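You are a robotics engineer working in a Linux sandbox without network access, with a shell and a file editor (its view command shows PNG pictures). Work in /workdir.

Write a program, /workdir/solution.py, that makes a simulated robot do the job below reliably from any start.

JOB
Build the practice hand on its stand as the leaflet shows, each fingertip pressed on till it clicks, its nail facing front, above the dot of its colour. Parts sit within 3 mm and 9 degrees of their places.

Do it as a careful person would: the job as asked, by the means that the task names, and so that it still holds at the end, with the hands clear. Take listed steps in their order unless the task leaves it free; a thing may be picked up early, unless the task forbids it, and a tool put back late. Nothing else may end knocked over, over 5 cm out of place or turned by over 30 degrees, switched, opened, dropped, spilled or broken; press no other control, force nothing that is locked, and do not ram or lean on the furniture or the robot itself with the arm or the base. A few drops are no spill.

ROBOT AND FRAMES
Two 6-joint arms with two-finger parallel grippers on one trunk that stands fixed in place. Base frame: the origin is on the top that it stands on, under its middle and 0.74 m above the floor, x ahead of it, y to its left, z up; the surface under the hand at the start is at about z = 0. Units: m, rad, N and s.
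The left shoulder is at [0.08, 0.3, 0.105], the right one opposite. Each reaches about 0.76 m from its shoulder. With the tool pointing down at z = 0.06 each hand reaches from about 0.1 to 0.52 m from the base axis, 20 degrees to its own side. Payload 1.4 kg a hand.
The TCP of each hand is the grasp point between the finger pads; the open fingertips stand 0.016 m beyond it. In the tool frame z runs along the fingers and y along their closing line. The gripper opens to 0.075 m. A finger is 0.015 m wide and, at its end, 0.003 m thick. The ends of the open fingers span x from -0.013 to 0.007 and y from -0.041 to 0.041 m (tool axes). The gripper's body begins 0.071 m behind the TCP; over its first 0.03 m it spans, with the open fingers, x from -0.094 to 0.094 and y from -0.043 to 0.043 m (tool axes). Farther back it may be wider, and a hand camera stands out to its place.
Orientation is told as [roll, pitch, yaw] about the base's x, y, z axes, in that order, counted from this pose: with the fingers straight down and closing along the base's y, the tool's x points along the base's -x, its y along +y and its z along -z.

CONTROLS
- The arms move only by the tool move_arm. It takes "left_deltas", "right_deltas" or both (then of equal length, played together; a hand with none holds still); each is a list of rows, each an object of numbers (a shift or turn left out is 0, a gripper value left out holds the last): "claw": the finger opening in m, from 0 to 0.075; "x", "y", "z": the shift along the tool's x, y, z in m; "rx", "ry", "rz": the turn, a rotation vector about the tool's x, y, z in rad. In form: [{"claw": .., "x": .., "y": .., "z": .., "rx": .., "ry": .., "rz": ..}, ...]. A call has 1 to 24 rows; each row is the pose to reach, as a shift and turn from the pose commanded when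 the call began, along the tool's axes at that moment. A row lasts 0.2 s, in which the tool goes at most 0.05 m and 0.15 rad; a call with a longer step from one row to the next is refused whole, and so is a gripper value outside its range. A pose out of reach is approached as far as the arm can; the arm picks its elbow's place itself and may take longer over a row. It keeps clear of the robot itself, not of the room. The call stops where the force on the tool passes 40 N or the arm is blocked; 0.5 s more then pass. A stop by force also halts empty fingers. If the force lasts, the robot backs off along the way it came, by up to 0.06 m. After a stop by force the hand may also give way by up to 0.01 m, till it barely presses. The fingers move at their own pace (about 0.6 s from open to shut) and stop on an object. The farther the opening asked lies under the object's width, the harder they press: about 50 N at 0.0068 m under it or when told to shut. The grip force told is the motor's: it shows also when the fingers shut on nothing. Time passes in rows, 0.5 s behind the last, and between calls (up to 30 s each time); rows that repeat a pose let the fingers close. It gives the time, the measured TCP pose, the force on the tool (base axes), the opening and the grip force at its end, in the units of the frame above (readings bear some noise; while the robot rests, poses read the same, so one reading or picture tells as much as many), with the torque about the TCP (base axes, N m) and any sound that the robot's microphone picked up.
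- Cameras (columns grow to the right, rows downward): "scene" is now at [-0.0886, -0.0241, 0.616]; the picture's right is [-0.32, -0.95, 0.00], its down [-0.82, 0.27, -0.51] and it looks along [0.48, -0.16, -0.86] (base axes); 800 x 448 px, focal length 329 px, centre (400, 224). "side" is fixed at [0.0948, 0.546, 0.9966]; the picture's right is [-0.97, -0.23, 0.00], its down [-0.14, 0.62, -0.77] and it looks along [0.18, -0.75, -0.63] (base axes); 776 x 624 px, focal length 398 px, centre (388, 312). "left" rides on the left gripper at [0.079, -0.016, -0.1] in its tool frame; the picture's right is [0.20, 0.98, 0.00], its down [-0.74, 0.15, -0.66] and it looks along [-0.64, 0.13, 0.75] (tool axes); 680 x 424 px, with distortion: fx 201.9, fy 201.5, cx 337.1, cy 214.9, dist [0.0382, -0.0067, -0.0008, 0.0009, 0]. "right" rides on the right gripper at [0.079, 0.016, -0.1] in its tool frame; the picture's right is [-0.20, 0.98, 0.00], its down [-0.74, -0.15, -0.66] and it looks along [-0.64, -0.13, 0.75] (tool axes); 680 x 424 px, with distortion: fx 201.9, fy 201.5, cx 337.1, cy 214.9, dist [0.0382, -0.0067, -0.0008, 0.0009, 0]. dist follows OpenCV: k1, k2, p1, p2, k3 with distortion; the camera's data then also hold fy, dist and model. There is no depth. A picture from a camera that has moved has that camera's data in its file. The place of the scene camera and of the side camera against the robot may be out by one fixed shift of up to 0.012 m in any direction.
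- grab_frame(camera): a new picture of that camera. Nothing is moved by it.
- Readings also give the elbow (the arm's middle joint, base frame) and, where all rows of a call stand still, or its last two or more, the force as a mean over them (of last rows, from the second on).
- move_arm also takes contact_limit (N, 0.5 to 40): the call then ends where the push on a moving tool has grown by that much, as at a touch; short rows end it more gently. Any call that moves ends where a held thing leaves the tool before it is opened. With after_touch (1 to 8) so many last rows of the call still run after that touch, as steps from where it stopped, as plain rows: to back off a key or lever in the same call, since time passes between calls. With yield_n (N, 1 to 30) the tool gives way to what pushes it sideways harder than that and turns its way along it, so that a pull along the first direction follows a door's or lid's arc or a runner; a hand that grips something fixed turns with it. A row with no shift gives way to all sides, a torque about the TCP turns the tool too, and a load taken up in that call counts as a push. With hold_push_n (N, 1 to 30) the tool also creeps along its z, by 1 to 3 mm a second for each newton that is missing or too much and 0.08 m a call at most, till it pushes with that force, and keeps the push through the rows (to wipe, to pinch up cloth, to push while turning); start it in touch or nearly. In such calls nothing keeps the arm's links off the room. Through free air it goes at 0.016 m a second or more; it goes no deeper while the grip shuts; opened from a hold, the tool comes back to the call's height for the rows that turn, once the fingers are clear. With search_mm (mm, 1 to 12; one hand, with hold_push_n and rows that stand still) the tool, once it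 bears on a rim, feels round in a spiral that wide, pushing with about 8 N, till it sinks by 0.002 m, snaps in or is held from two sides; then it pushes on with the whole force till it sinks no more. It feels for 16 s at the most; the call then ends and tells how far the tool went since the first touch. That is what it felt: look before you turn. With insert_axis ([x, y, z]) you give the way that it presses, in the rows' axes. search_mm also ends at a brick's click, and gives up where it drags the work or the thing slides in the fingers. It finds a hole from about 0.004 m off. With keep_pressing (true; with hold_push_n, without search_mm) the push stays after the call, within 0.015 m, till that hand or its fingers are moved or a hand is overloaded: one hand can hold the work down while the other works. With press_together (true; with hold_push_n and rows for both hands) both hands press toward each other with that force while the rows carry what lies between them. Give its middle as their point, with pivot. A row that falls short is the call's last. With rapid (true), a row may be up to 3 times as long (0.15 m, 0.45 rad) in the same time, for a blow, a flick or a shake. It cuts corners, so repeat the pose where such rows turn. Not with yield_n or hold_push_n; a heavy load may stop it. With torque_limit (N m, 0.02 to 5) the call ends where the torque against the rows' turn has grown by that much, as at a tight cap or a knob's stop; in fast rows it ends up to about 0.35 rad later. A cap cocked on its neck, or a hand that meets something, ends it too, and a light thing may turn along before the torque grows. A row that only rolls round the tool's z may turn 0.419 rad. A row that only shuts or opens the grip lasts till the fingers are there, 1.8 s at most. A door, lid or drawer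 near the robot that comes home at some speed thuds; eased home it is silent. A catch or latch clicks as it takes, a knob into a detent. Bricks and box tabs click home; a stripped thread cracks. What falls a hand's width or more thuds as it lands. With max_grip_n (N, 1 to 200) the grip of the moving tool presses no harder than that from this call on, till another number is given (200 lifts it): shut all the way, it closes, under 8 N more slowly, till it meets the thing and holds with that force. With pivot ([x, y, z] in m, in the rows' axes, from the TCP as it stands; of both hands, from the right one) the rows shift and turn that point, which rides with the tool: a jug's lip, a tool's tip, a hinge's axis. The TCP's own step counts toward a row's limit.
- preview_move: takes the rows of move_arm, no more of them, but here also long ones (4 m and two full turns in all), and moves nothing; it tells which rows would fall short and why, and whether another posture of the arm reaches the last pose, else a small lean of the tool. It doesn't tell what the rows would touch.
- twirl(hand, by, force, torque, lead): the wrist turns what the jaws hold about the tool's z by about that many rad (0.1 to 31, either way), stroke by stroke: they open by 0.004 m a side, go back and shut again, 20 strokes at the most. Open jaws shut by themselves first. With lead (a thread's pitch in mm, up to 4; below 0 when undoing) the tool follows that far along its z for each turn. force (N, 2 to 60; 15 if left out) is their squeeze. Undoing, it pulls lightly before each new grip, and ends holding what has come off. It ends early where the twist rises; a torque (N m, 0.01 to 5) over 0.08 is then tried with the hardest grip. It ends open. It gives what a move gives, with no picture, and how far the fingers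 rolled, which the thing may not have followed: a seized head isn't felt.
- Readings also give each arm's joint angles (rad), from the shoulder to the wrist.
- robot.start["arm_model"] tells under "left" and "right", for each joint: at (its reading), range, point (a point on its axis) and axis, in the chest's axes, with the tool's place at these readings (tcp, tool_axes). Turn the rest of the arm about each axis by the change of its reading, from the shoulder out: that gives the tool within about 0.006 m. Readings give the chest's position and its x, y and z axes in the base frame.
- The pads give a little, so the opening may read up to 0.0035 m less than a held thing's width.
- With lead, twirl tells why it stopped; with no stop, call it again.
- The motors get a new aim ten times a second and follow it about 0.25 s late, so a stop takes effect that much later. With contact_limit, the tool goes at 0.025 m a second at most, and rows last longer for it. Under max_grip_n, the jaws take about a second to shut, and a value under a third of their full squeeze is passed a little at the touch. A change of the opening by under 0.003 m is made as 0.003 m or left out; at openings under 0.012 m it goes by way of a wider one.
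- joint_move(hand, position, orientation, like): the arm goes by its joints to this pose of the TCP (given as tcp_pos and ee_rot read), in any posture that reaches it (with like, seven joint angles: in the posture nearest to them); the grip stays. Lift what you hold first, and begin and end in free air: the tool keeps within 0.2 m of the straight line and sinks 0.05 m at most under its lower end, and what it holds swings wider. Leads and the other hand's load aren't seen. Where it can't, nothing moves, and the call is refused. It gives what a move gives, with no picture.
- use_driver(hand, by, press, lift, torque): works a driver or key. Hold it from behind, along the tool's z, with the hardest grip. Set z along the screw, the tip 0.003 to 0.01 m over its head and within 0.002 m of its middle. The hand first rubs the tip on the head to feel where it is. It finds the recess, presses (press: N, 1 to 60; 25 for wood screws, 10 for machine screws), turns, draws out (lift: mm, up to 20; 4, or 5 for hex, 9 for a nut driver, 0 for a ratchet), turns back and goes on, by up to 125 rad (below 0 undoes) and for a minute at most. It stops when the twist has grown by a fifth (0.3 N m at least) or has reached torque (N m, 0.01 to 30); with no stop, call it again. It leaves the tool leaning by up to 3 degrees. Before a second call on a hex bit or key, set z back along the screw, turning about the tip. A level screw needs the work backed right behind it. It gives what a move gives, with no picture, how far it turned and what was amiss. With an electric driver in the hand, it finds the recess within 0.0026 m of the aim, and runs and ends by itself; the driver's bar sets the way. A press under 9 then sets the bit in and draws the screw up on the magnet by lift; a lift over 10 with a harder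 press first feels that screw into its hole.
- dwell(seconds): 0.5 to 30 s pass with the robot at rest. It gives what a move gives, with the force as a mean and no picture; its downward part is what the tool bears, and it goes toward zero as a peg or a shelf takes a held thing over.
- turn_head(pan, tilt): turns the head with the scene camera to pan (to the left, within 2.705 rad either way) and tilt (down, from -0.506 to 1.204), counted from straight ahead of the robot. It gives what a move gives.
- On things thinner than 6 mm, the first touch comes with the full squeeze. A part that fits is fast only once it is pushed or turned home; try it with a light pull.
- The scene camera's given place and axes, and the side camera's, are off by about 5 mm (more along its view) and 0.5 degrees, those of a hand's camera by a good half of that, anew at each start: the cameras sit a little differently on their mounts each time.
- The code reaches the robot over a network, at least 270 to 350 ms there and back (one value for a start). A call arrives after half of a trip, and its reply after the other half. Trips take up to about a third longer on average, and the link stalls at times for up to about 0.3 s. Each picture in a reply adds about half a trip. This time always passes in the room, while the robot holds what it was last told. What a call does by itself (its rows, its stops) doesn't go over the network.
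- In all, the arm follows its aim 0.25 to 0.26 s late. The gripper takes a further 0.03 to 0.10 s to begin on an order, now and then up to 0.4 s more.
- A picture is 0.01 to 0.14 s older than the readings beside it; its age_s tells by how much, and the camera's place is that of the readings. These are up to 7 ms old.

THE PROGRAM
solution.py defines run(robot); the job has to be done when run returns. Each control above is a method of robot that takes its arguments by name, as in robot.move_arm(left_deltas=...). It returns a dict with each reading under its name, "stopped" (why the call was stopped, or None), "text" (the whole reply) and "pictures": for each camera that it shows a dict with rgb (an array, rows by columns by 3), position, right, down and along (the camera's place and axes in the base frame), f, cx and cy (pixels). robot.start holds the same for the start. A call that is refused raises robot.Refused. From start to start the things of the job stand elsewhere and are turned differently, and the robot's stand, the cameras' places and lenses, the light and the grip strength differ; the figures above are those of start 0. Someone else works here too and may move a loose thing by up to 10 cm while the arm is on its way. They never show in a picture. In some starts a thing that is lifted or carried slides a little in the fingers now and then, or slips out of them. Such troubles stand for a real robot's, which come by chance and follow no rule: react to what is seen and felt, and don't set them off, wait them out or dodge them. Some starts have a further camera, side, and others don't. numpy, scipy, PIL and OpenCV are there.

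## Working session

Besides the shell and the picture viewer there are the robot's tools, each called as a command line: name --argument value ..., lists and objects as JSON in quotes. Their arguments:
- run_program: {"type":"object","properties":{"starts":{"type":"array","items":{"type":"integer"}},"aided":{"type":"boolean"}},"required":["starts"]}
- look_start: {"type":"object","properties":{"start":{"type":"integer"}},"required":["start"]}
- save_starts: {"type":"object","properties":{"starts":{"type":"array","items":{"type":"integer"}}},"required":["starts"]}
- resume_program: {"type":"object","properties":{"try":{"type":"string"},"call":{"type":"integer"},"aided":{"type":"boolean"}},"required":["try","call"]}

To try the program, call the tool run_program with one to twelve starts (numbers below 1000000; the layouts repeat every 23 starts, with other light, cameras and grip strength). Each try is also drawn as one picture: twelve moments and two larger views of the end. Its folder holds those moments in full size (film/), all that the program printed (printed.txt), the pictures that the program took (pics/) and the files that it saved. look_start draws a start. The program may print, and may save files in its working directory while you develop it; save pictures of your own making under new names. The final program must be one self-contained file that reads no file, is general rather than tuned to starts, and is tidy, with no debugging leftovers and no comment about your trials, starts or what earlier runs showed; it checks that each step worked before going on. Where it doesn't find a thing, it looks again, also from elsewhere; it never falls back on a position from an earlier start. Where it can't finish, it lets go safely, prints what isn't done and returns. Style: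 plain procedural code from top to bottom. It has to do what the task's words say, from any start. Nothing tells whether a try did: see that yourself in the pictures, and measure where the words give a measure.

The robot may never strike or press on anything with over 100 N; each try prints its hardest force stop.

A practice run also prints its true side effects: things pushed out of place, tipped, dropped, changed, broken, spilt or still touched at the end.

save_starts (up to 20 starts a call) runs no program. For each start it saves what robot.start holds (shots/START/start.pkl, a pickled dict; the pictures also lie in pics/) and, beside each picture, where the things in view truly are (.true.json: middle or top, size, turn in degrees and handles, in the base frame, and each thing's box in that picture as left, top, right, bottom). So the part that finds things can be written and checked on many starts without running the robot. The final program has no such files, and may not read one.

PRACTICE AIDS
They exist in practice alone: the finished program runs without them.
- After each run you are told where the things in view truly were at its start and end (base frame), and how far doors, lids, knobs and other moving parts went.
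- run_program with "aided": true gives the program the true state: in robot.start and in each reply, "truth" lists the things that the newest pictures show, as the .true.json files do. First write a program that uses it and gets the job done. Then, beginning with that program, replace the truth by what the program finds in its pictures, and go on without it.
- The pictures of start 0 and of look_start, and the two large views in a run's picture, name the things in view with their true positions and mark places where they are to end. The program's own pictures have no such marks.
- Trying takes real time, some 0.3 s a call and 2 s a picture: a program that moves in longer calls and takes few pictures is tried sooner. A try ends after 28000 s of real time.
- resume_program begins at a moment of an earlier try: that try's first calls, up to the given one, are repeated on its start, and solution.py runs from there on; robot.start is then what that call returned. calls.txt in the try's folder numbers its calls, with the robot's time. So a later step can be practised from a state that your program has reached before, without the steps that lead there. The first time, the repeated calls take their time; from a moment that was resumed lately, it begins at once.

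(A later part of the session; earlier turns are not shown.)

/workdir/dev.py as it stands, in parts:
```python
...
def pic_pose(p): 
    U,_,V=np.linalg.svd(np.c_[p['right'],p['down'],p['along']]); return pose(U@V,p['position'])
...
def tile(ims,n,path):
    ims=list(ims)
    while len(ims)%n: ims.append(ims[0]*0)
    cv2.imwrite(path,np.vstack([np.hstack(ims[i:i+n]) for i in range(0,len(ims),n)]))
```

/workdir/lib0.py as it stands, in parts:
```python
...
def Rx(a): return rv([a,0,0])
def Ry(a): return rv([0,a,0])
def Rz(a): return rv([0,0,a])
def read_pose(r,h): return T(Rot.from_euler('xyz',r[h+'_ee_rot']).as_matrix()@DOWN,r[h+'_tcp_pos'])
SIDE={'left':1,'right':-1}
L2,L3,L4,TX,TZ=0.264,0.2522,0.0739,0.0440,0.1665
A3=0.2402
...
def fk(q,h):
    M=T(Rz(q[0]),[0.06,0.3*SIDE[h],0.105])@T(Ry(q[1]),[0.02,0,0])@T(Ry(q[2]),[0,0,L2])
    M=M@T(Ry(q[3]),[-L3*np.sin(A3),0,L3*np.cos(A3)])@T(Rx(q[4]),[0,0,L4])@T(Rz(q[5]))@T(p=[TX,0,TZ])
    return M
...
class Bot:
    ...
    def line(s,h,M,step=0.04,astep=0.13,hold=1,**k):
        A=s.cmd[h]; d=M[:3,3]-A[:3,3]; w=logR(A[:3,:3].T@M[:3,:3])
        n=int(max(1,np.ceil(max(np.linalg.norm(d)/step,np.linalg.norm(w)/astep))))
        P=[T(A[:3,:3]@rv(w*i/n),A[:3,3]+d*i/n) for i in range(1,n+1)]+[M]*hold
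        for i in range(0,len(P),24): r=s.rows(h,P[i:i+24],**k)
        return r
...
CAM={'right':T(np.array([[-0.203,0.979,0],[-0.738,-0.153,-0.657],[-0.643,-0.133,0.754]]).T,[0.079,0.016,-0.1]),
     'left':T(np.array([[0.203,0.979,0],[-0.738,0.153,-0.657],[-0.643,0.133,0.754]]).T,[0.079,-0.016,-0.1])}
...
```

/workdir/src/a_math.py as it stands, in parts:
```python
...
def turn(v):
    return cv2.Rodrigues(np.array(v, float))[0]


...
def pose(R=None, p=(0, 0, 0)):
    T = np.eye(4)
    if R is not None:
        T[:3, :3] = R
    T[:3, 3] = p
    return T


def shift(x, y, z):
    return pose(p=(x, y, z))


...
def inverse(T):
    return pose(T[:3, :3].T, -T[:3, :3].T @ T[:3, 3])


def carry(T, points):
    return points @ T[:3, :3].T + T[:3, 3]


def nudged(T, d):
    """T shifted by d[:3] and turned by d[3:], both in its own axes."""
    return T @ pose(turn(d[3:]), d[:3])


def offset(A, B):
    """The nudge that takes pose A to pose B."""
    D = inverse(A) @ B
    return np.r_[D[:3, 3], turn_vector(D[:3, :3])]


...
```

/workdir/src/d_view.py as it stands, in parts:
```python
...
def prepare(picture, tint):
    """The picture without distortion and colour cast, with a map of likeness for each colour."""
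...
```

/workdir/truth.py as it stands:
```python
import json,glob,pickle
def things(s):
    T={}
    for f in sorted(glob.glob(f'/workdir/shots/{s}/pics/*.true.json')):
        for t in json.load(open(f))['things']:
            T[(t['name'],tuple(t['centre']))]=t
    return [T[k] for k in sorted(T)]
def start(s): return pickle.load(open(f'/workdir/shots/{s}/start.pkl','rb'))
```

```bash
cd /workdir && cat > t1.py <<'EOF'
from calib import *
from lib0 import fk,ik,qcan,read_pose,CAM
for h in('right',):
    for s in range(23):
        st=TR.start(s); print(s,st[h+'_tcp_pos'],st[h+'_ee_rot'],(inverse(read_pose(st,h))@pic_pose(st['pictures'][h]))[:3,3]*1e3,st['pictures'][h]['position'])
D=pickle.load(open('armdata.pkl','rb'))
for k in[(0,'right'),(3,'right')]:
  for d in D[k]: print(d['q'],(inverse(d['M'])@d['C0'])[:3,3]*1e3,(d['C0'][:3,3]-(d['M']@CAM['right'])[:3,3])*1e3,offset(d['M']@CAM['right'],d['C0'])[3:]*1e3)
EOF
python3 t1.py
```

```text
0 [0.1872, -0.6288, 0.1164] [0.007, 0.009, -0.019] [  77.599   15.151 -100.702] [ 0.111 -0.613  0.218]
1 [0.399, -0.2926, 0.1233] [0.019, 0.007, -0.01] [  79.242   14.831 -100.684] [ 0.321 -0.279  0.225]
2 [0.3995, -0.292, 0.1222] [0.019, 0.009, -0.011] [  79.682   16.852 -100.785] [ 0.321 -0.276  0.224]
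3 [0.1882, -0.6284, 0.1161] [0.009, 0.004, -0.017] [  79.369   15.769 -100.946] [ 0.11  -0.612  0.217]
4 [0.1869, -0.6265, 0.1166] [0.016, 0.009, -0.021] [  79.216   15.273 -100.76 ] [ 0.109 -0.611  0.218]
5 [0.1874, -0.6274, 0.117] [0.011, 0.005, -0.017] [  78.45    14.788 -100.952] [ 0.11  -0.612  0.218]
6 [0.1882, -0.6287, 0.1168] [0.005, 0.005, -0.018] [  78.768   14.495 -100.336] [ 0.11  -0.613  0.218]
7 [0.4002, -0.2929, 0.1242] [0.018, 0.0, -0.005] [  80.176   16.817 -100.814] [ 0.32  -0.278  0.225]
8 [0.4, -0.2921, 0.1228] [0.017, 0.007, -0.009] [  79.553   17.405 -100.664] [ 0.321 -0.276  0.224]
9 [0.4002, -0.2918, 0.1222] [0.023, 0.004, 0.003] [  77.861   17.153 -100.722] [ 0.323 -0.277  0.224]
10 [0.1874, -0.626, 0.1166] [0.017, 0.011, -0.017] [  79.692   17.477 -100.447] [ 0.109 -0.609  0.218]
11 [0.3994, -0.2926, 0.124] [0.021, 0.005, -0.011] [  76.969   16.671 -100.388] [ 0.323 -0.277  0.225]
12 [0.3977, -0.2926, 0.1281] [0.021, 0.007, -0.005] [  79.076   15.227 -100.751] [ 0.319 -0.279  0.23 ]
13 [0.1876, -0.6292, 0.1154] [0.007, 0.007, -0.018] [  78.384   15.408 -100.548] [ 0.11  -0.613  0.217]
14 [0.4009, -0.2932, 0.1224] [0.02, 0.004, -0.011] [  77.066   16.276 -100.787] [ 0.324 -0.278  0.224]
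15 [0.3993, -0.294, 0.1231] [0.019, 0.005, 0.02] [  79.361   15.    -100.938] [ 0.32  -0.282  0.225]
16 [0.399, -0.2921, 0.1218] [0.021, 0.01, -0.007] [  79.417   16.472 -100.787] [ 0.321 -0.277  0.224]
17 [0.3997, -0.2929, 0.1233] [0.021, 0.003, -0.008] [  79.329   17.485 -100.617] [ 0.321 -0.277  0.225]
18 [0.3997, -0.2918, 0.1232] [0.021, 0.005, -0.007] [  77.997   14.776 -100.723] [ 0.322 -0.279  0.225]
19 [0.1881, -0.6278, 0.117] [0.009, 0.005, -0.019] [  77.424   16.948 -100.666] [ 0.112 -0.61   0.218]
20 [0.3994, -0.2924, 0.1219] [0.017, 0.01, -0.005] [  78.982   14.827 -100.878] [ 0.322 -0.279  0.224]
21 [0.4004, -0.2932, 0.1223] [0.017, 0.004, -0.011] [  80.264   15.739 -100.827] [ 0.321 -0.278  0.224]
22 [0.4004, -0.2929, 0.1219] [0.016, 0.007, -0.011] [  80.27    15.742 -100.902] [ 0.321 -0.278  0.224]
[-0.817 -0.273  2.288  0.581 -0.623 -1.797] [ 79.359  14.015 -99.755] [ 1.39  -1.161  0.921] [-1.851  0.055 -4.595]
[-0.372  0.158  1.859  1.363 -0.059 -1.645] [  79.487   15.043 -101.316] [ 1.001 -0.919  1.019] [-1.879 -0.097 -1.421]
[-1.075  0.091  1.957  0.676 -0.712 -1.099] [  77.548   14.769 -100.164] [ 1.042 -0.983  1.264] [-0.932 -1.935  0.657]
[-0.819 -0.135  2.083  0.657 -0.261 -0.739] [ 77.371  15.109 -99.935] [ 1.364 -0.812  0.965] [-0.902 -1.603  0.351]
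[-0.945 -0.436  2.545  0.255 -0.604 -0.589] [ 77.522  15.23  -99.164] [ 1.437 -0.925  0.746] [-2.497 -0.701  1.402]
[-0.666 -0.022  2.051  0.686  0.377  0.083] [ 77.059  16.452 -99.902] [ 1.619 -0.976  0.637] [ 0.21  -0.991  2.12 ]
[-0.472 -0.081  2.07   1.066  0.845  1.361] [ 77.717  17.445 -99.857] [ 1.107 -1.395  0.762] [1.076 0.026 0.838]
[-0.621 -0.08   2.054  0.818  0.811  1.556] [ 78.199  18.285 -99.78 ] [ 1.242 -1.734  1.168] [ 1.461 -2.655 -0.049]
[-0.724  0.508  1.277  1.32  -0.677 -1.589] [  78.608   14.754 -100.768] [ 0.8   -0.917  0.903] [-2.426 -0.436 -0.805]
[-0.398  0.66   1.121  1.334 -0.048 -1.543] [  79.372   14.888 -101.112] [ 0.812 -0.835  1.12 ] [-0.181 -0.821  0.026]
[-0.671 -0.303  2.365  0.38  -0.591 -1.407] [ 78.975  14.742 -99.849] [ 0.819 -0.734  0.629] [-0.671 -1.052  1.355]
[-0.35   0.776  0.982  1.285  0.576 -0.578] [  77.78    14.793 -100.189] [ 1.476 -0.737  0.509] [ 0.073 -0.213  0.578]
[-0.422  0.116  1.849  0.591 -0.018 -0.502] [ 77.388  15.43  -99.82 ] [ 1.485 -0.362  0.789] [-2.435 -1.125  2.291]
[-0.257 -0.055  2.291 -0.061  0.351 -0.14 ] [ 77.292  15.569 -99.298] [ 1.33  -0.782  1.102] [-1.349 -2.855  1.343]
[-0.553  0.185  1.734  0.658  0.022  0.482] [  76.852   16.688 -100.232] [ 1.289 -1.242  1.392] [ 1.68  -0.895  3.413]
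[-0.47   0.589  1.246  1.071  0.32   0.818] [  77.142   16.918 -100.112] [ 1.315 -1.404  0.78 ] [ 1.449 -0.43   0.033]
[ 0.527  0.225  1.784  1.433 -0.437 -1.885] [  79.704   16.634 -101.481] [ 0.64  -1.26   1.046] [ 1.621 -0.684 -2.565]
[-0.007 -0.428  2.482  0.687 -0.727 -1.001] [  78.807   15.032 -100.817] [ 0.696 -0.816  0.701] [-1.824 -1.749 -1.236]
[ 0.326  0.148  1.884  1.178 -0.673 -0.05 ] [  78.138   15.646 -101.438] [ 1.255 -0.778  0.869] [-0.954 -0.005  0.734]
[ 0.312 -0.501  2.377  0.956 -0.088 -0.023] [ 76.925  14.285 -99.746] [ 2.535 -0.902  0.265] [-11.796  -9.965  -5.616]
[ 0.985 -0.005  2.019  0.948  0.526  1.122] [ 76.945  15.893 -99.751] [ 1.832 -0.433  0.868] [-2.378 -1.626  3.727]
[0.416 0.113 1.925 1.288 0.21  1.544] [  77.036   16.823 -100.53 ] [ 1.665 -1.22   0.746] [2.349 0.548 2.196]
[-0.306  0.021  1.975  1.16  -0.404 -1.943] [  79.459   17.146 -100.704] [-1.172 -0.734  0.328] [-0.445  1.397  0.175]
[-0.165 -0.1    2.154  1.156 -0.216 -1.715] [  79.796   17.571 -101.07 ] [-1.562 -0.975  0.925] [ 0.326 -1.105  0.876]
[-0.393 -0.55   2.522  0.656 -0.503 -1.36 ] [  79.63    16.578 -101.387] [-1.425 -0.603  0.508] [-0.734 -1.604  1.175]
[-0.43  -0.533  2.521  0.658 -0.611 -0.885] [  79.215   16.342 -101.337] [-1.109 -0.289  0.798] [-0.718 -0.983  1.321]
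[-0.69  -0.594  2.608  0.127 -0.437  0.252] [  78.081   15.693 -101.214] [-0.862 -0.574  1.158] [ 1.999 -1.546  1.134]
[-0.258 -0.255  2.227  1.004  0.727  1.638] [ 77.248  15.565 -99.706] [-1.051 -1.254  0.818] [0.24  0.159 0.009]
[-0.998  0.574  1.302  1.294 -0.657 -1.408] [  79.359   16.084 -101.487] [-1.051 -0.544  0.973] [0.824 0.481 0.785]
[-1.113 -0.01   2.183  0.213 -0.65  -0.578] [  78.401   15.048 -100.993] [-0.7   -0.787  1.069] [ 0.247 -1.189  0.225]
[-1.099  0.41   1.568  0.699 -0.748 -0.09 ] [  78.167   15.502 -101.363] [-0.891 -0.975  1.029] [ 0.365 -0.548  0.434]
[-0.817  0.437  1.517  1.325  0.814  1.137] [ 77.771  15.556 -99.568] [-0.743 -0.974  0.629] [ 0.478  1.05  -0.261]
[-1.187 -0.328  2.415  0.192 -0.004  0.025] [  77.893   15.103 -100.232] [-0.658 -0.84   0.972] [ 0.141 -0.771  1.136]
[-1.299 -0.143  2.302  0.241 -0.002  0.232] [ 77.803  15.125 -99.998] [-0.893 -0.991  0.647] [0.058 1.795 1.211]
```

```bash
cd /workdir && cat > armfit2.py <<'EOF'
from calib import *
from lib0 import fk,ik,qcan,read_pose,CAM,SIDE,Rz,Ry,Rx,T as TT,L2,L3,L4,A3,TX,TZ
from scipy.optimize import least_squares
D=pickle.load(open('armdata.pkl','rb'))
def chain(q,h):
    F=[TT(Rz(q[0]),[0.06,0.3*SIDE[h],0.105])]
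    F.append(F[-1]@TT(Ry(q[1]),[0.02,0,0])); F.append(F[-1]@TT(Ry(q[2]),[0,0,L2]))
    F.append(F[-1]@TT(Ry(q[3]),[-L3*np.sin(A3),0,L3*np.cos(A3)])); F.append(F[-1]@TT(Rx(q[4]),[0,0,L4])); F.append(F[-1]@TT(Rz(q[5])))
    return F
AX=[2,1,1,1,0,2]
def grav(q,h):
    F=chain(q,h); com=[(1,[0,0,.13],1.0),(2,[-.05,0,.13],0.9),(3,[0,0,.06],.45),(4,[.04,0,0],.4),(5,[0,0,.06],.8)]
    tau=np.zeros(6)
    for j in range(6):
        for k,c,m in com:
            if k>=j: tau[j]+=np.cross(carry(F[k],np.array(c))-F[j][:3,3],[0,0,-9.81*m])@F[j][:3,AX[j]]
    return tau
if __name__=='__main__':
  for (s,h),v in D.items():
    for d in v: d['tau']=grav(d['q'],h); d['dir']=np.sign(d['qc']-d['q'])
    def res(x,mode):
        r=[]
        for d in v:
            q=d['q']+x[:6]+x[6:12]*d['tau']+x[24:30]*np.tanh(d['tau']/.1)+x[30:36]*d['dir']+x[36:42]*(d['q']-[0,.3,1.7,.8,0,0])
            C=pose(turn(x[21:24]),x[18:21])@fk(q,h)@nudged(CAM[h],x[12:18])
            e=offset(d['C'],C); e[:3]+=np.cross(e[3:],[0,0,.15]); r.append(e/np.r_[.0004,.0004,.0004,.003,.003,.003])
        sg=np.r_[[.03]*6,[.01 if 'g' in mode else 1e-6]*6,[.003]*3,[.006]*3,[.002]*3,[.01 if 't' in mode else 1e-6]*3,[.01 if 'b' in mode else 1e-6]*6,[.01 if 'd' in mode else 1e-6]*6,[.02 if 's' in mode else 1e-6]*6]
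        return np.r_[np.concatenate(r),x/sg]
    print('==',s,h,len(v))
    for mode in sys.argv[1:]:
        f=least_squares(res,np.zeros(42),args=(mode,),loss='soft_l1',x_scale=.01); r=f.fun[:-42].reshape(-1,6)*[.4,.4,.4,3,3,3]
        x=f.x*1e3; print(mode,'cost %.0f'%f.cost,'rms',(1.48*np.median(abs(r),0)).round(1),'off',x[:6].round(0),'cam',x[12:18].round(1),'base',x[18:24].round(1),*[(k,x[a:a+6].round(1).tolist()) for k,a in(('g',6),('b',24),('d',30),('s',36)) if k in mode])
EOF
export OMP_NUM_THREADS=1 OPENBLAS_NUM_THREADS=1; python3 armfit2.py o g gbdst
```

```text
== 0 right 22
o cost 126 rms [1.  0.6 0.5 7.5 3.7 7.4] off [-1. -7. -1.  3.  2.  2.] cam [ 2.8  0.9 -5.4  0.4  1.  -0.4] base [ 0.2  0.5 -3.7  0.  -0.   0. ]
g cost 110 rms [0.9 0.6 0.5 7.4 3.7 4.1] off [ -1. -14.  -3.   7.   2.   1.] cam [ 2.8 -0.8 -3.9 -2.1  1.3 -0.3] base [ 0.2  0.2 -3.   0.  -0.   0. ] ('g', [-0.0, 0.5, 0.0, 8.8, 23.1, -0.0])
gbdst cost 32 rms [0.4 0.3 0.2 1.8 1.8 1.6] off [-3. -0.  5. -2.  5.  1.] cam [ 3.1  0.  -4.1 -0.4  0.9 -0.6] base [  0.7  -0.2  -3.   -0.6 -17.    4.6] ('g', [0.0, 0.7, 0.1, 7.4, 6.7, 0.0]) ('b', [0.0, -0.0, 0.5, 1.3, 1.7, 0.0]) ('d', [-2.7, -0.7, -0.0, 0.4, -0.9, -0.5]) ('s', [2.0, -2.7, -3.4, -0.3, -1.8, 1.1])
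== 0 left 15
o cost 105 rms [1.1 1.2 0.9 4.  5.2 3. ] off [15. -6.  6. 28. 39. 13.] cam [1.4 0.6 6.  3.7 1.3 0.9] base [ 6.1  0.8 -4.1  0.  -0.  -0. ]
g cost 95 rms [1.1 0.8 0.8 2.8 7.  3.2] off [15.  4. 16. 22. 39. 15.] cam [1.4 0.2 6.5 2.4 1.1 0.8] base [ 5.2  1.3 -2.5  0.  -0.  -0. ] ('g', [-0.0, -1.1, -1.8, 5.6, 0.2, -0.0])
gbdst cost 32 rms [0.3 0.2 0.3 2.1 1.3 1.9] off [31. -4.  9. 23. 47. 12.] cam [ 1.7 -0.6  6.8  0.1  0.8  0.2] base [  4.6   3.   -3.8   3.3 -14.  -15.6] ('g', [-0.0, 0.6, 0.6, 6.4, 4.0, 0.0]) ('b', [0.0, -0.4, 0.9, 1.3, 0.7, 0.0]) ('d', [-2.9, 0.3, 0.5, 0.6, 0.8, -0.9]) ('s', [2.9, -3.8, -4.4, -1.6, -4.6, -0.2])
== 3 left 8
o cost 28 rms [0.4 0.3 0.5 3.4 2.8 2.4] off [ -3.   2.   8.  15.  -7. -26.] cam [-4.3  0.5  2.1  0.6 -0.3  0.2] base [ 4.5  3.  -0.3  0.  -0.  -0. ]
g cost 24 rms [0.7 0.4 0.7 4.3 2.  2.6] off [ -6.  -9. -36.  15.  -8. -28.] cam [-4.2  0.   2.6  0.1  0.6  1. ] base [ 5.2  3.4  0.5  0.  -0.  -0. ] ('g', [-0.0, 1.9, 8.3, -1.5, 5.7, 0.0])
gbdst cost 9 rms [0.1 0.2 0.1 1.5 0.5 0.9] off [ 13.  -7.  -2.   9.  -3. -28.] cam [-4.  -0.1  3.  -1.   1.3  1.6] base [  2.9   3.4   0.4   1.5  -5.6 -14.2] ('g', [-0.0, 1.5, 3.5, -0.7, 1.6, 0.0]) ('b', [0.0, -0.8, -0.2, 4.4, -5.3, 0.0]) ('d', [-1.6, -1.3, 0.5, 1.0, -1.0, -0.8]) ('s', [4.8, 4.1, 4.8, 3.3, -12.8, 1.3])
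== 3 right 12
o cost 74 rms [0.5 0.6 0.4 4.6 3.9 9.1] off [ -5.   4.   9. -23. -10. -25.] cam [-1.3  2.6 -1.8  0.8  0.5  0.2] base [-3.   0.9  1.6  0.  -0.  -0. ]
g cost 53 rms [0.4 0.9 0.6 5.1 2.9 6.5] off [ -7. -12. -20.  -5. -11. -28.] cam [-1.3  0.4 -0.5 -2.4  2.   1.4] base [-2.5  0.5 -0.7  0.  -0.  -0. ] ('g', [-0.0, 1.5, 3.1, 8.3, 11.1, 0.0])
gbdst cost 16 rms [0.1 0.3 0.2 2.8 1.3 1.5] off [  0.  -1.  -6.  -6.  -6. -27.] cam [-1.2  0.2 -0.6 -2.2 -0.3 -0.6] base [ -0.5   0.7  -0.8  -1.4 -13.   -2.6] ('g', [-0.0, 1.5, 1.1, -3.2, 1.4, 0.0]) ('b', [-0.0, -0.1, -0.7, 2.2, 2.3, -0.0]) ('d', [-2.2, -0.8, -0.1, -0.6, -1.3, -0.4]) ('s', [1.3, -2.5, 2.7, -6.1, -1.1, 1.9])
== 8 right 23
o cost 173 rms [0.9 0.6 0.8 4.2 7.1 5.5] off [ 5. -3.  8. 30. 13. 30.] cam [-0.2  1.8 -2.2 -2.7 -2.1 -0.5] base [ 8.6  0.1 -2.8 -0.  -0.   0. ]
g cost 153 rms [0.8 0.7 0.7 3.1 6.5 3.5] off [ 4. -4. 36. 27. 12. 30.] cam [-0.2  0.3 -1.  -7.1 -1.9 -0.3] base [ 8.7  0.1 -0.9 -0.  -0.   0. ] ('g', [-0.0, 0.1, -4.8, 10.5, 26.2, -0.0])
gbdst cost 89 rms [0.5 0.2 0.5 1.4 2.5 2.5] off [-17.  11.   4.  29.   8.  30.] cam [-0.1  0.  -0.5 -4.9 -2.2 -0.6] base [  3.8  -2.   -1.9  -2.1 -12.5  21.3] ('g', [-0.0, -0.9, 1.5, -2.7, 1.2, 0.0]) ('b', [0.0, 1.2, 0.5, 3.4, 2.8, -0.0]) ('d', [-2.9, -1.3, 0.6, -1.0, -0.8, -0.4]) ('s', [-1.0, 8.3, -4.8, -2.3, -1.5, 0.3])
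== 9 right 13
o cost 72 rms [0.6 1.1 0.3 3.8 6.5 4. ] off [ 0. -6.  5. 16. -3. 60.] cam [ 0.6 -0.4 -3.8  6.9  1.8  2.7] base [ 3.6 -3.3 -0.6 -0.  -0.   0. ]
g cost 68 rms [0.7 0.5 0.6 3.6 6.  3.9] off [-0. -3. 42. 15. -2. 60.] cam [ 0.7 -0.6 -3.7  5.8  2.2  3. ] base [ 3.5 -3.4 -0.5 -0.  -0.   0. ] ('g', [0.0, -0.2, -6.7, 8.2, 3.1, -0.0])
gbdst cost 22 rms [0.2 0.4 0.2 0.9 2.6 1.7] off [-9. 11.  2. 13. -8. 60.] cam [ 0.6  0.1 -3.9  6.2  3.   4. ] base [  2.   -4.3  -1.   -0.6 -18.2   8.7] ('g', [-0.0, 0.6, 0.1, -1.7, 0.7, -0.0]) ('b', [0.0, 1.2, 0.2, 3.6, 2.4, -0.0]) ('d', [-1.9, -0.9, 0.1, -0.9, 0.6, -1.7]) ('s', [-2.5, -0.6, 1.8, 1.9, -0.8, 1.1])
== 10 left 10
o cost 73 rms [1.1 0.9 0.9 4.5 2.3 3.2] off [ 16.   3.  -8.   2.  38. -28.] cam [-1.2  1.4  1.6 -1.1  1.8  1.1] base [-4.9  3.6 -2.8  0.  -0.   0. ]
g cost 62 rms [0.4 1.1 0.7 3.5 2.  4.8] off [  9. -17. -13.  -2.  38. -35.] cam [-1.   1.5  1.3 -1.3  3.4  2. ] base [-2.2  3.5 -2.   0.  -0.   0. ] ('g', [-0.0, 2.6, 2.8, 4.4, 0.7, -0.0])
gbdst cost 23 rms [0.2 0.4 0.2 1.6 2.  0.7] off [ 15.  -1.  21. -15.  46. -37.] cam [-0.3  2.   1.1 -3.   2.9  1.2] base [  0.9   3.4  -1.2   1.1 -16.5  -1.8] ('g', [-0.0, 0.5, -0.7, 12.0, 1.6, 0.0]) ('b', [0.0, -0.1, 2.0, 1.1, 1.2, -0.0]) ('d', [-2.2, -1.7, -1.2, 1.1, -1.3, 1.0]) ('s', [1.7, 1.2, -5.8, -0.5, -4.7, 0.6])
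== 10 right 11
o cost 66 rms [0.8 0.5 0.9 5.8 5.1 4.3] off [ -1.  -3.  18.  32.  -4. -28.] cam [ 0.5  1.1  0.6  2.6  0.  -1.4] base [12.1  1.   0.1 -0.  -0.   0. ]
g cost 64 rms [0.8 0.5 0.8 6.8 4.9 5.5] off [  0.  -7.  29.  38.  -4. -27.] cam [ 0.4  1.1  0.4  2.4 -0.2 -1.5] base [12.2  0.8 -1.7 -0.  -0.   0. ] ('g', [0.0, 0.4, -3.1, 5.8, -2.5, -0.0])
gbdst cost 14 rms [0.1 0.1 0.1 1.5 1.5 1.5] off [-29.  11.  15.  29.  -4. -28.] cam [ 0.5 -0.1  2.   1.4 -0.8 -2.2] base [  5.   -1.4  -0.2  -3.9 -16.1  29.2] ('g', [0.0, -0.3, 0.6, 1.5, 1.3, 0.0]) ('b', [0.0, 1.2, 1.5, 4.2, 0.2, -0.0]) ('d', [-3.6, -1.1, 0.8, 0.5, -1.3, -1.1]) ('s', [0.1, 5.5, 2.6, 4.4, -5.9, 1.2])
```

```bash
cd /workdir && cat > armfit3.py <<'EOF'
from armfit2 import *
# linear model with named features; shared or per (start,arm)
def adj(A):
    R=A[:3,:3];p=A[:3,3]; X=np.zeros((6,6)); X[:3,:3]=R; X[3:,3:]=R; X[:3,3:]=np.cross(np.eye(3),p)@R; return X
rows=[]
for (s,h),v in D.items():
    for d in v:
        q=d['q']; F=chain(q,h); C=fk(q,h)@CAM[h]; Pt=C@shift(0,0,.15)
        e=offset(Pt,d['C']@shift(0,0,.15)); tau=grav(q,h); dr=np.sign(d['qc']-q)
        A=[adj(inverse(Pt)@f) for f in F]; Jq=np.array([A[j][:,3+AX[j]] for j in range(6)]).T
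        B=adj(inverse(Pt)@shift(.06,.3*SIDE[h],0))
        f=dict(off=Jq,g=Jq*tau,b=Jq*np.tanh(tau/.1),d=Jq*dr,s=Jq*(q-[0,.3,1.7,.8,0,0]),cam=adj(shift(0,0,-.15)),base=B[:,:3],tilt=B[:,3:5],
          L=np.c_[A[0][:,0],A[1][:,2],A[2][:,2],A[2][:,0],A[3][:,2]],lat=np.c_[A[0][:,1]],tw=np.c_[A[0][:,3],A[1][:,3],A[1][:,5],A[2][:,3],A[2][:,5],A[3][:,5],A[4][:,4]],sin=Jq*np.sin(q),cos=Jq*np.cos(q))
        rows.append(((s,h),e,f,d))
SG=dict(off=.03,g=.005,b=.005,d=.005,s=.01,cam=[.003]*3+[.005]*3,base=.005,tilt=.015,L=.002,lat=.002,tw=.005,sin=.01,cos=.01)
def fit(shared,own,show=False,own_sg={}):
    idx={};N=0;sg=[]
    for k in shared: n=rows[0][2][k].shape[1]; idx[k]=slice(N,N+n); N+=n; sg+=list(np.broadcast_to(SG[k],n))
    for key in D:
        for k in own: n=rows[0][2][k].shape[1]; idx[key,k]=slice(N,N+n); N+=n; sg+=list(np.broadcast_to(own_sg.get(k,SG[k]),n))
    J=np.zeros((len(rows),6,N)); y=np.array([r[1] for r in rows])
    for i,(key,e,f,d) in enumerate(rows):
        for k in shared: J[i][:,idx[k]]=f[k]
        for k in own: J[i][:,idx[key,k]]=f[k]
    s=np.r_[.0004,.0004,.0003,.002,.002,.002]; J=(J/s[:,None]).reshape(-1,N); y=(y/s).ravel(); w=np.ones(len(y)); P=np.diag(1/np.array(sg)**2)
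    for it in range(8):
        H=J.T@(J*w[:,None])+P; x=np.linalg.solve(H,J.T@(w*y)); r=y-J@x; w=1/np.sqrt(1+(r/1.5)**2)**1
    Hi=np.linalg.inv(H); lev=((J@Hi)*J).sum(1)*w; loo=(r/(1-lev)).reshape(-1,6)*s*1e3
    ev=(2*1.5**2*(np.sqrt(1+(r/1.5)**2)-1)).sum()+x@P@x+np.linalg.slogdet(H)[1]-np.linalg.slogdet(P)[1]
    print(shared,own,'ev %.0f'%ev,'loo',(1.48*np.median(abs(loo),0)).round(2))
    if show:
        for k in shared: print('  ',k,x[idx[k]]*1e3,'+-',np.sqrt(np.diag(Hi))[idx[k]]*1e3)
        for key in D: print('  ',key,*[(k,(x[idx[key,k]]*1e3).round(1).tolist()) for k in own])
    return loo
if __name__=='__main__':
    o=['off','cam','base']
    for sh in [[],['tilt'],['tilt','d'],['tilt','d','g'],['tilt','d','b'],['tilt','d','g','b'],['tilt','d','g','b','s'],['tilt','d','g','b','L'],['tilt','d','g','b','tw'],['tilt','d','g','b','sin','cos'],['tilt','d','g','b','cam','base','off']]: fit(sh,o)
    sh=['tilt','d','g','b']
    for k in['tilt','g','s','L','lat','tw','d','b']: fit(sh,o+[k],own_sg=dict(tilt=.003,g=.001,s=.004,L=.001,tw=.003,d=.001,b=.001))
    fit(sh+['base'],o,True)
EOF
export OMP_NUM_THREADS=1 OPENBLAS_NUM_THREADS=1; python3 armfit3.py
```

```text
[] ['off', 'cam', 'base'] ev 3215 loo [1.26 0.8  0.8  5.62 4.63 5.8 ]
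['tilt'] ['off', 'cam', 'base'] ev 2428 loo [1.13 0.6  0.91 3.72 3.61 3.45]
['tilt', 'd'] ['off', 'cam', 'base'] ev 2069 loo [0.61 0.56 0.53 3.61 3.67 2.86]
['tilt', 'd', 'g'] ['off', 'cam', 'base'] ev 1808 loo [0.47 0.54 0.42 2.17 2.78 2.29]
['tilt', 'd', 'b'] ['off', 'cam', 'base'] ev 1890 loo [0.56 0.6  0.4  2.46 3.23 2.45]
['tilt', 'd', 'g', 'b'] ['off', 'cam', 'base'] ev 1784 loo [0.48 0.5  0.36 2.21 2.66 2.44]
['tilt', 'd', 'g', 'b', 's'] ['off', 'cam', 'base'] ev 1795 loo [0.5  0.51 0.44 2.32 2.82 2.46]
['tilt', 'd', 'g', 'b', 'L'] ['off', 'cam', 'base'] ev 1794 loo [0.51 0.52 0.41 2.3  2.71 2.55]
['tilt', 'd', 'g', 'b', 'tw'] ['off', 'cam', 'base'] ev 1805 loo [0.46 0.52 0.4  2.28 3.   2.23]
['tilt', 'd', 'g', 'b', 'sin', 'cos'] ['off', 'cam', 'base'] ev 1803 loo [0.51 0.49 0.46 2.35 2.66 2.3 ]
['tilt', 'd', 'g', 'b', 'cam', 'base', 'off'] ['off', 'cam', 'base'] ev 1799 loo [0.47 0.5  0.37 2.2  2.71 2.45]
['tilt', 'd', 'g', 'b'] ['off', 'cam', 'base', 'tilt'] ev 1768 loo [0.45 0.52 0.39 2.36 2.54 2.34]
['tilt', 'd', 'g', 'b'] ['off', 'cam', 'base', 'g'] ev 1799 loo [0.49 0.56 0.4  2.32 2.97 2.59]
['tilt', 'd', 'g', 'b'] ['off', 'cam', 'base', 's'] ev 1833 loo [0.46 0.56 0.38 2.43 2.77 2.26]
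['tilt', 'd', 'g', 'b'] ['off', 'cam', 'base', 'L'] ev 1796 loo [0.51 0.53 0.45 2.44 2.74 2.51]
['tilt', 'd', 'g', 'b'] ['off', 'cam', 'base', 'lat'] ev 1796 loo [0.51 0.49 0.39 2.25 2.67 2.2 ]
['tilt', 'd', 'g', 'b'] ['off', 'cam', 'base', 'tw'] ev 1816 loo [0.51 0.52 0.4  2.41 2.94 2.18]
['tilt', 'd', 'g', 'b'] ['off', 'cam', 'base', 'd'] ev 1815 loo [0.5  0.47 0.43 2.25 2.96 2.71]
['tilt', 'd', 'g', 'b'] ['off', 'cam', 'base', 'b'] ev 1798 loo [0.49 0.53 0.4  2.23 2.8  2.48]
['tilt', 'd', 'g', 'b', 'base'] ['off', 'cam', 'base'] ev 1779 loo [0.47 0.5  0.36 2.21 2.7  2.43]
   tilt [ -1.294 -16.586] +- [0.305 0.401]
   d [-2.698 -1.076 -0.033 -0.183 -0.904 -0.309] +- [0.108 0.158 0.123 0.182 0.171 0.234]
   g [ 0.     0.737  0.589  3.812 10.171 -0.   ] +- [5.    0.065 0.463 0.835 2.549 5.   ]
   b [ 0.     0.624  0.357  1.923  1.651 -0.   ] +- [5.    4.525 4.55  0.316 0.613 5.   ]
   base [ 5.422  0.524 -1.519] +- [1.67 1.67 1.72]
   (0, 'right') ('off', [0.6, 0.9, -6.5, 4.7, 4.6, -0.0]) ('cam', [3.0, 0.1, -4.2, 0.2, 1.1, -0.5]) ('base', [-4.0, -0.2, -1.9])
   (0, 'left') ('off', [14.3, 0.7, -3.0, 34.4, 47.1, 11.8]) ('cam', [1.7, -0.5, 6.7, 1.4, 0.9, 0.3]) ('base', [3.5, 1.0, -3.0])
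   (3, 'left') ('off', [-5.2, 1.6, 10.4, 16.1, -0.1, -30.4]) ('cam', [-4.0, 0.6, 2.5, -0.5, 1.6, 2.0]) ('base', [3.5, 2.2, 0.2])
   (3, 'right') ('off', [-1.2, 5.3, -2.9, -9.4, -4.0, -27.2]) ('cam', [-1.3, 0.5, -0.5, -2.8, -0.2, -0.6]) ('base', [-6.4, 0.0, 1.5])
   (8, 'right') ('off', [3.4, 2.4, 6.0, 30.7, 7.8, 30.0]) ('cam', [-0.1, 0.0, -0.5, -5.8, -2.1, -0.7]) ('base', [5.5, -1.0, 0.4])
   (9, 'right') ('off', [0.7, 5.1, -3.0, 17.1, -8.7, 60.6]) ('cam', [0.8, 0.2, -3.6, 4.6, 1.8, 3.4]) ('base', [-0.2, -4.8, 0.2])
   (10, 'left') ('off', [13.2, 3.2, -0.4, -1.7, 45.7, -35.0]) ('cam', [-0.6, 1.6, 1.3, -2.6, 2.8, 1.3]) ('base', [-4.9, 3.1, -0.5])
   (10, 'right') ('off', [0.3, 3.2, 12.2, 36.7, -2.9, -29.0]) ('cam', [0.6, 0.2, 1.9, 1.3, -0.3, -1.5]) ('base', [8.4, 0.2, 1.7])
```

```bash
cd /workdir && cat > t1.py <<'EOF'
from calib import *
L=pickle.load(open('runs/007_start9/log.pkl','rb'))
J=[l for l in L if l['kind']=='pic' and l['tag']=='jaws']
ims=[]
for l in J:
    im=l['pic']['rgb'][:,:,::-1].astype(np.float32)/255; im=(im**0.55*255).astype(np.uint8)
    ims.append(cv2.resize(im[150:,60:620],None,fx=1.5,fy=1.5,interpolation=cv2.INTER_CUBIC)); print(l['r']['right_finger_gap'])
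tile(ims,2,'v/a.png')
J=[l for l in L if l['kind']=='pic' and l['tag']=='grip']
ims=[]
for l in J:
    im=l['pic']['rgb'][:,:,::-1].astype(np.float32)/255; im=(im**0.6*255).astype(np.uint8)
    ims.append(cv2.resize(im[0:260,190:490],None,fx=1.3,fy=1.3,interpolation=cv2.INTER_CUBIC))
tile(ims,5,'v/b.png')
EOF
python3 t1.py
```

```text
0.0
0.0199
0.045
0.075
```

View /workdir/v/a.png

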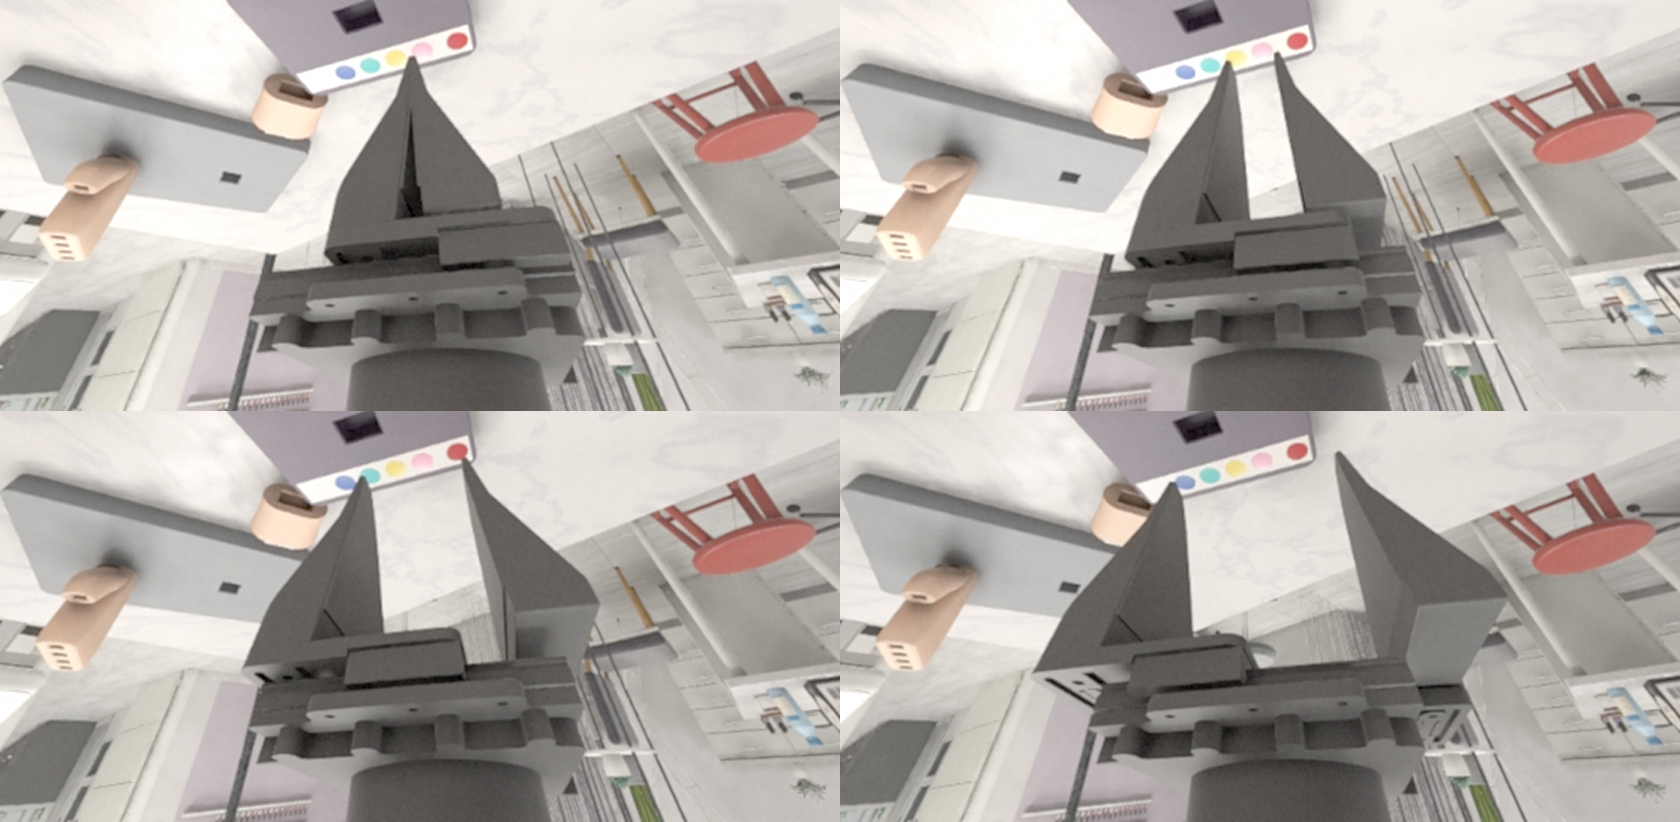

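View /workdir/v/b.png

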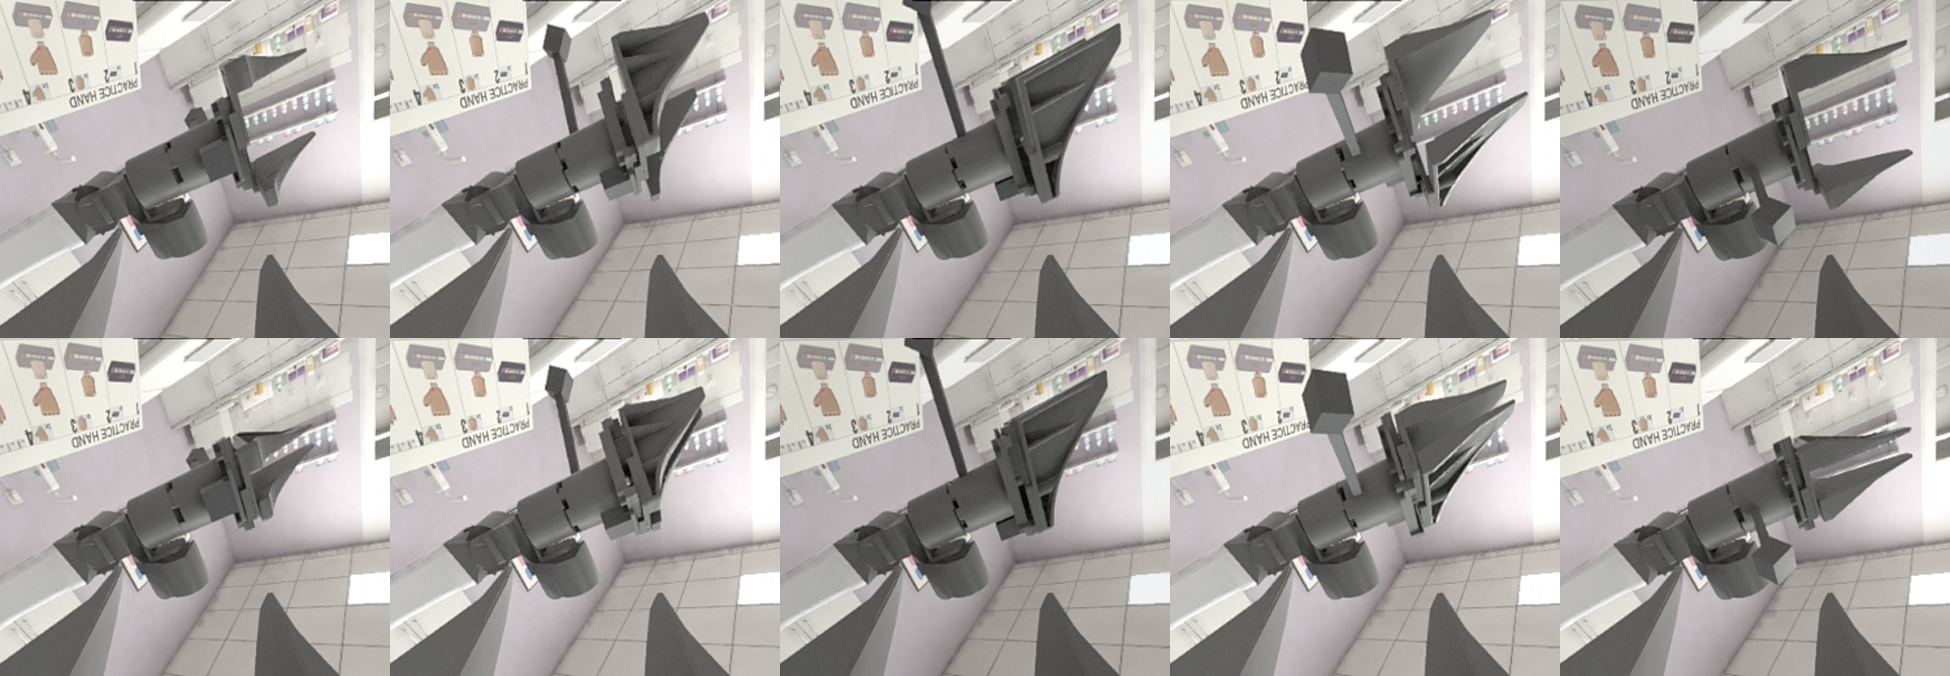

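```bash
cd /workdir && cat > t1.py <<'EOF'
from calib import *
L=pickle.load(open('runs/007_start9/log.pkl','rb'))
J=[l for l in L if l['kind']=='pic' and l['tag']=='grip']
ims=[]
for l in [J[2],J[4],J[7],J[9]]:
    v=prepare(l['pic'],np.ones(3)); im=np.clip(v['rgb'][:,:,::-1],0,1)**0.5*255
    im=cv2.resize(im[0:200,220:480].astype(np.uint8),None,fx=3.5,fy=3.5,interpolation=cv2.INTER_CUBIC)
    for x in range(0,260,20): cv2.putText(im,str(x+220),(int(x*3.5),12),0,.4,(0,0,255)); cv2.line(im,(int(x*3.5+1),0),(int(x*3.5+1),700),(0,160,255),1) if x%40==0 else 0
    for y in range(0,200,20): cv2.putText(im,str(y),(0,int(y*3.5)),0,.4,(0,0,255)); cv2.line(im,(0,int(y*3.5+1)),(910,int(y*3.5+1)),(0,160,255),1) if y%40==0 else 0
    ims.append(im)
    print((inverse(pic_pose(l['pic']))@lib0.read_pose(l['r'],'right')))
tile(ims,2,'v/b.png')
EOF
python3 t1.py
```

```text
[[-0.291 -0.045  0.956  0.098]
 [-0.831  0.508 -0.229 -0.166]
 [-0.475 -0.86  -0.185  0.263]
 [ 0.     0.     0.     1.   ]]
[[-0.045  0.292  0.955  0.109]
 [ 0.507  0.831 -0.23  -0.106]
 [-0.861  0.474 -0.186  0.246]
 [ 0.     0.     0.     1.   ]]
[[-0.292 -0.048  0.955  0.099]
 [-0.832  0.506 -0.228 -0.164]
 [-0.473 -0.861 -0.188  0.263]
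 [ 0.     0.     0.     1.   ]]
[[-0.049  0.291  0.955  0.11 ]
 [ 0.502  0.834 -0.228 -0.105]
 [-0.863  0.469 -0.187  0.246]
 [ 0.     0.     0.     1.   ]]
```

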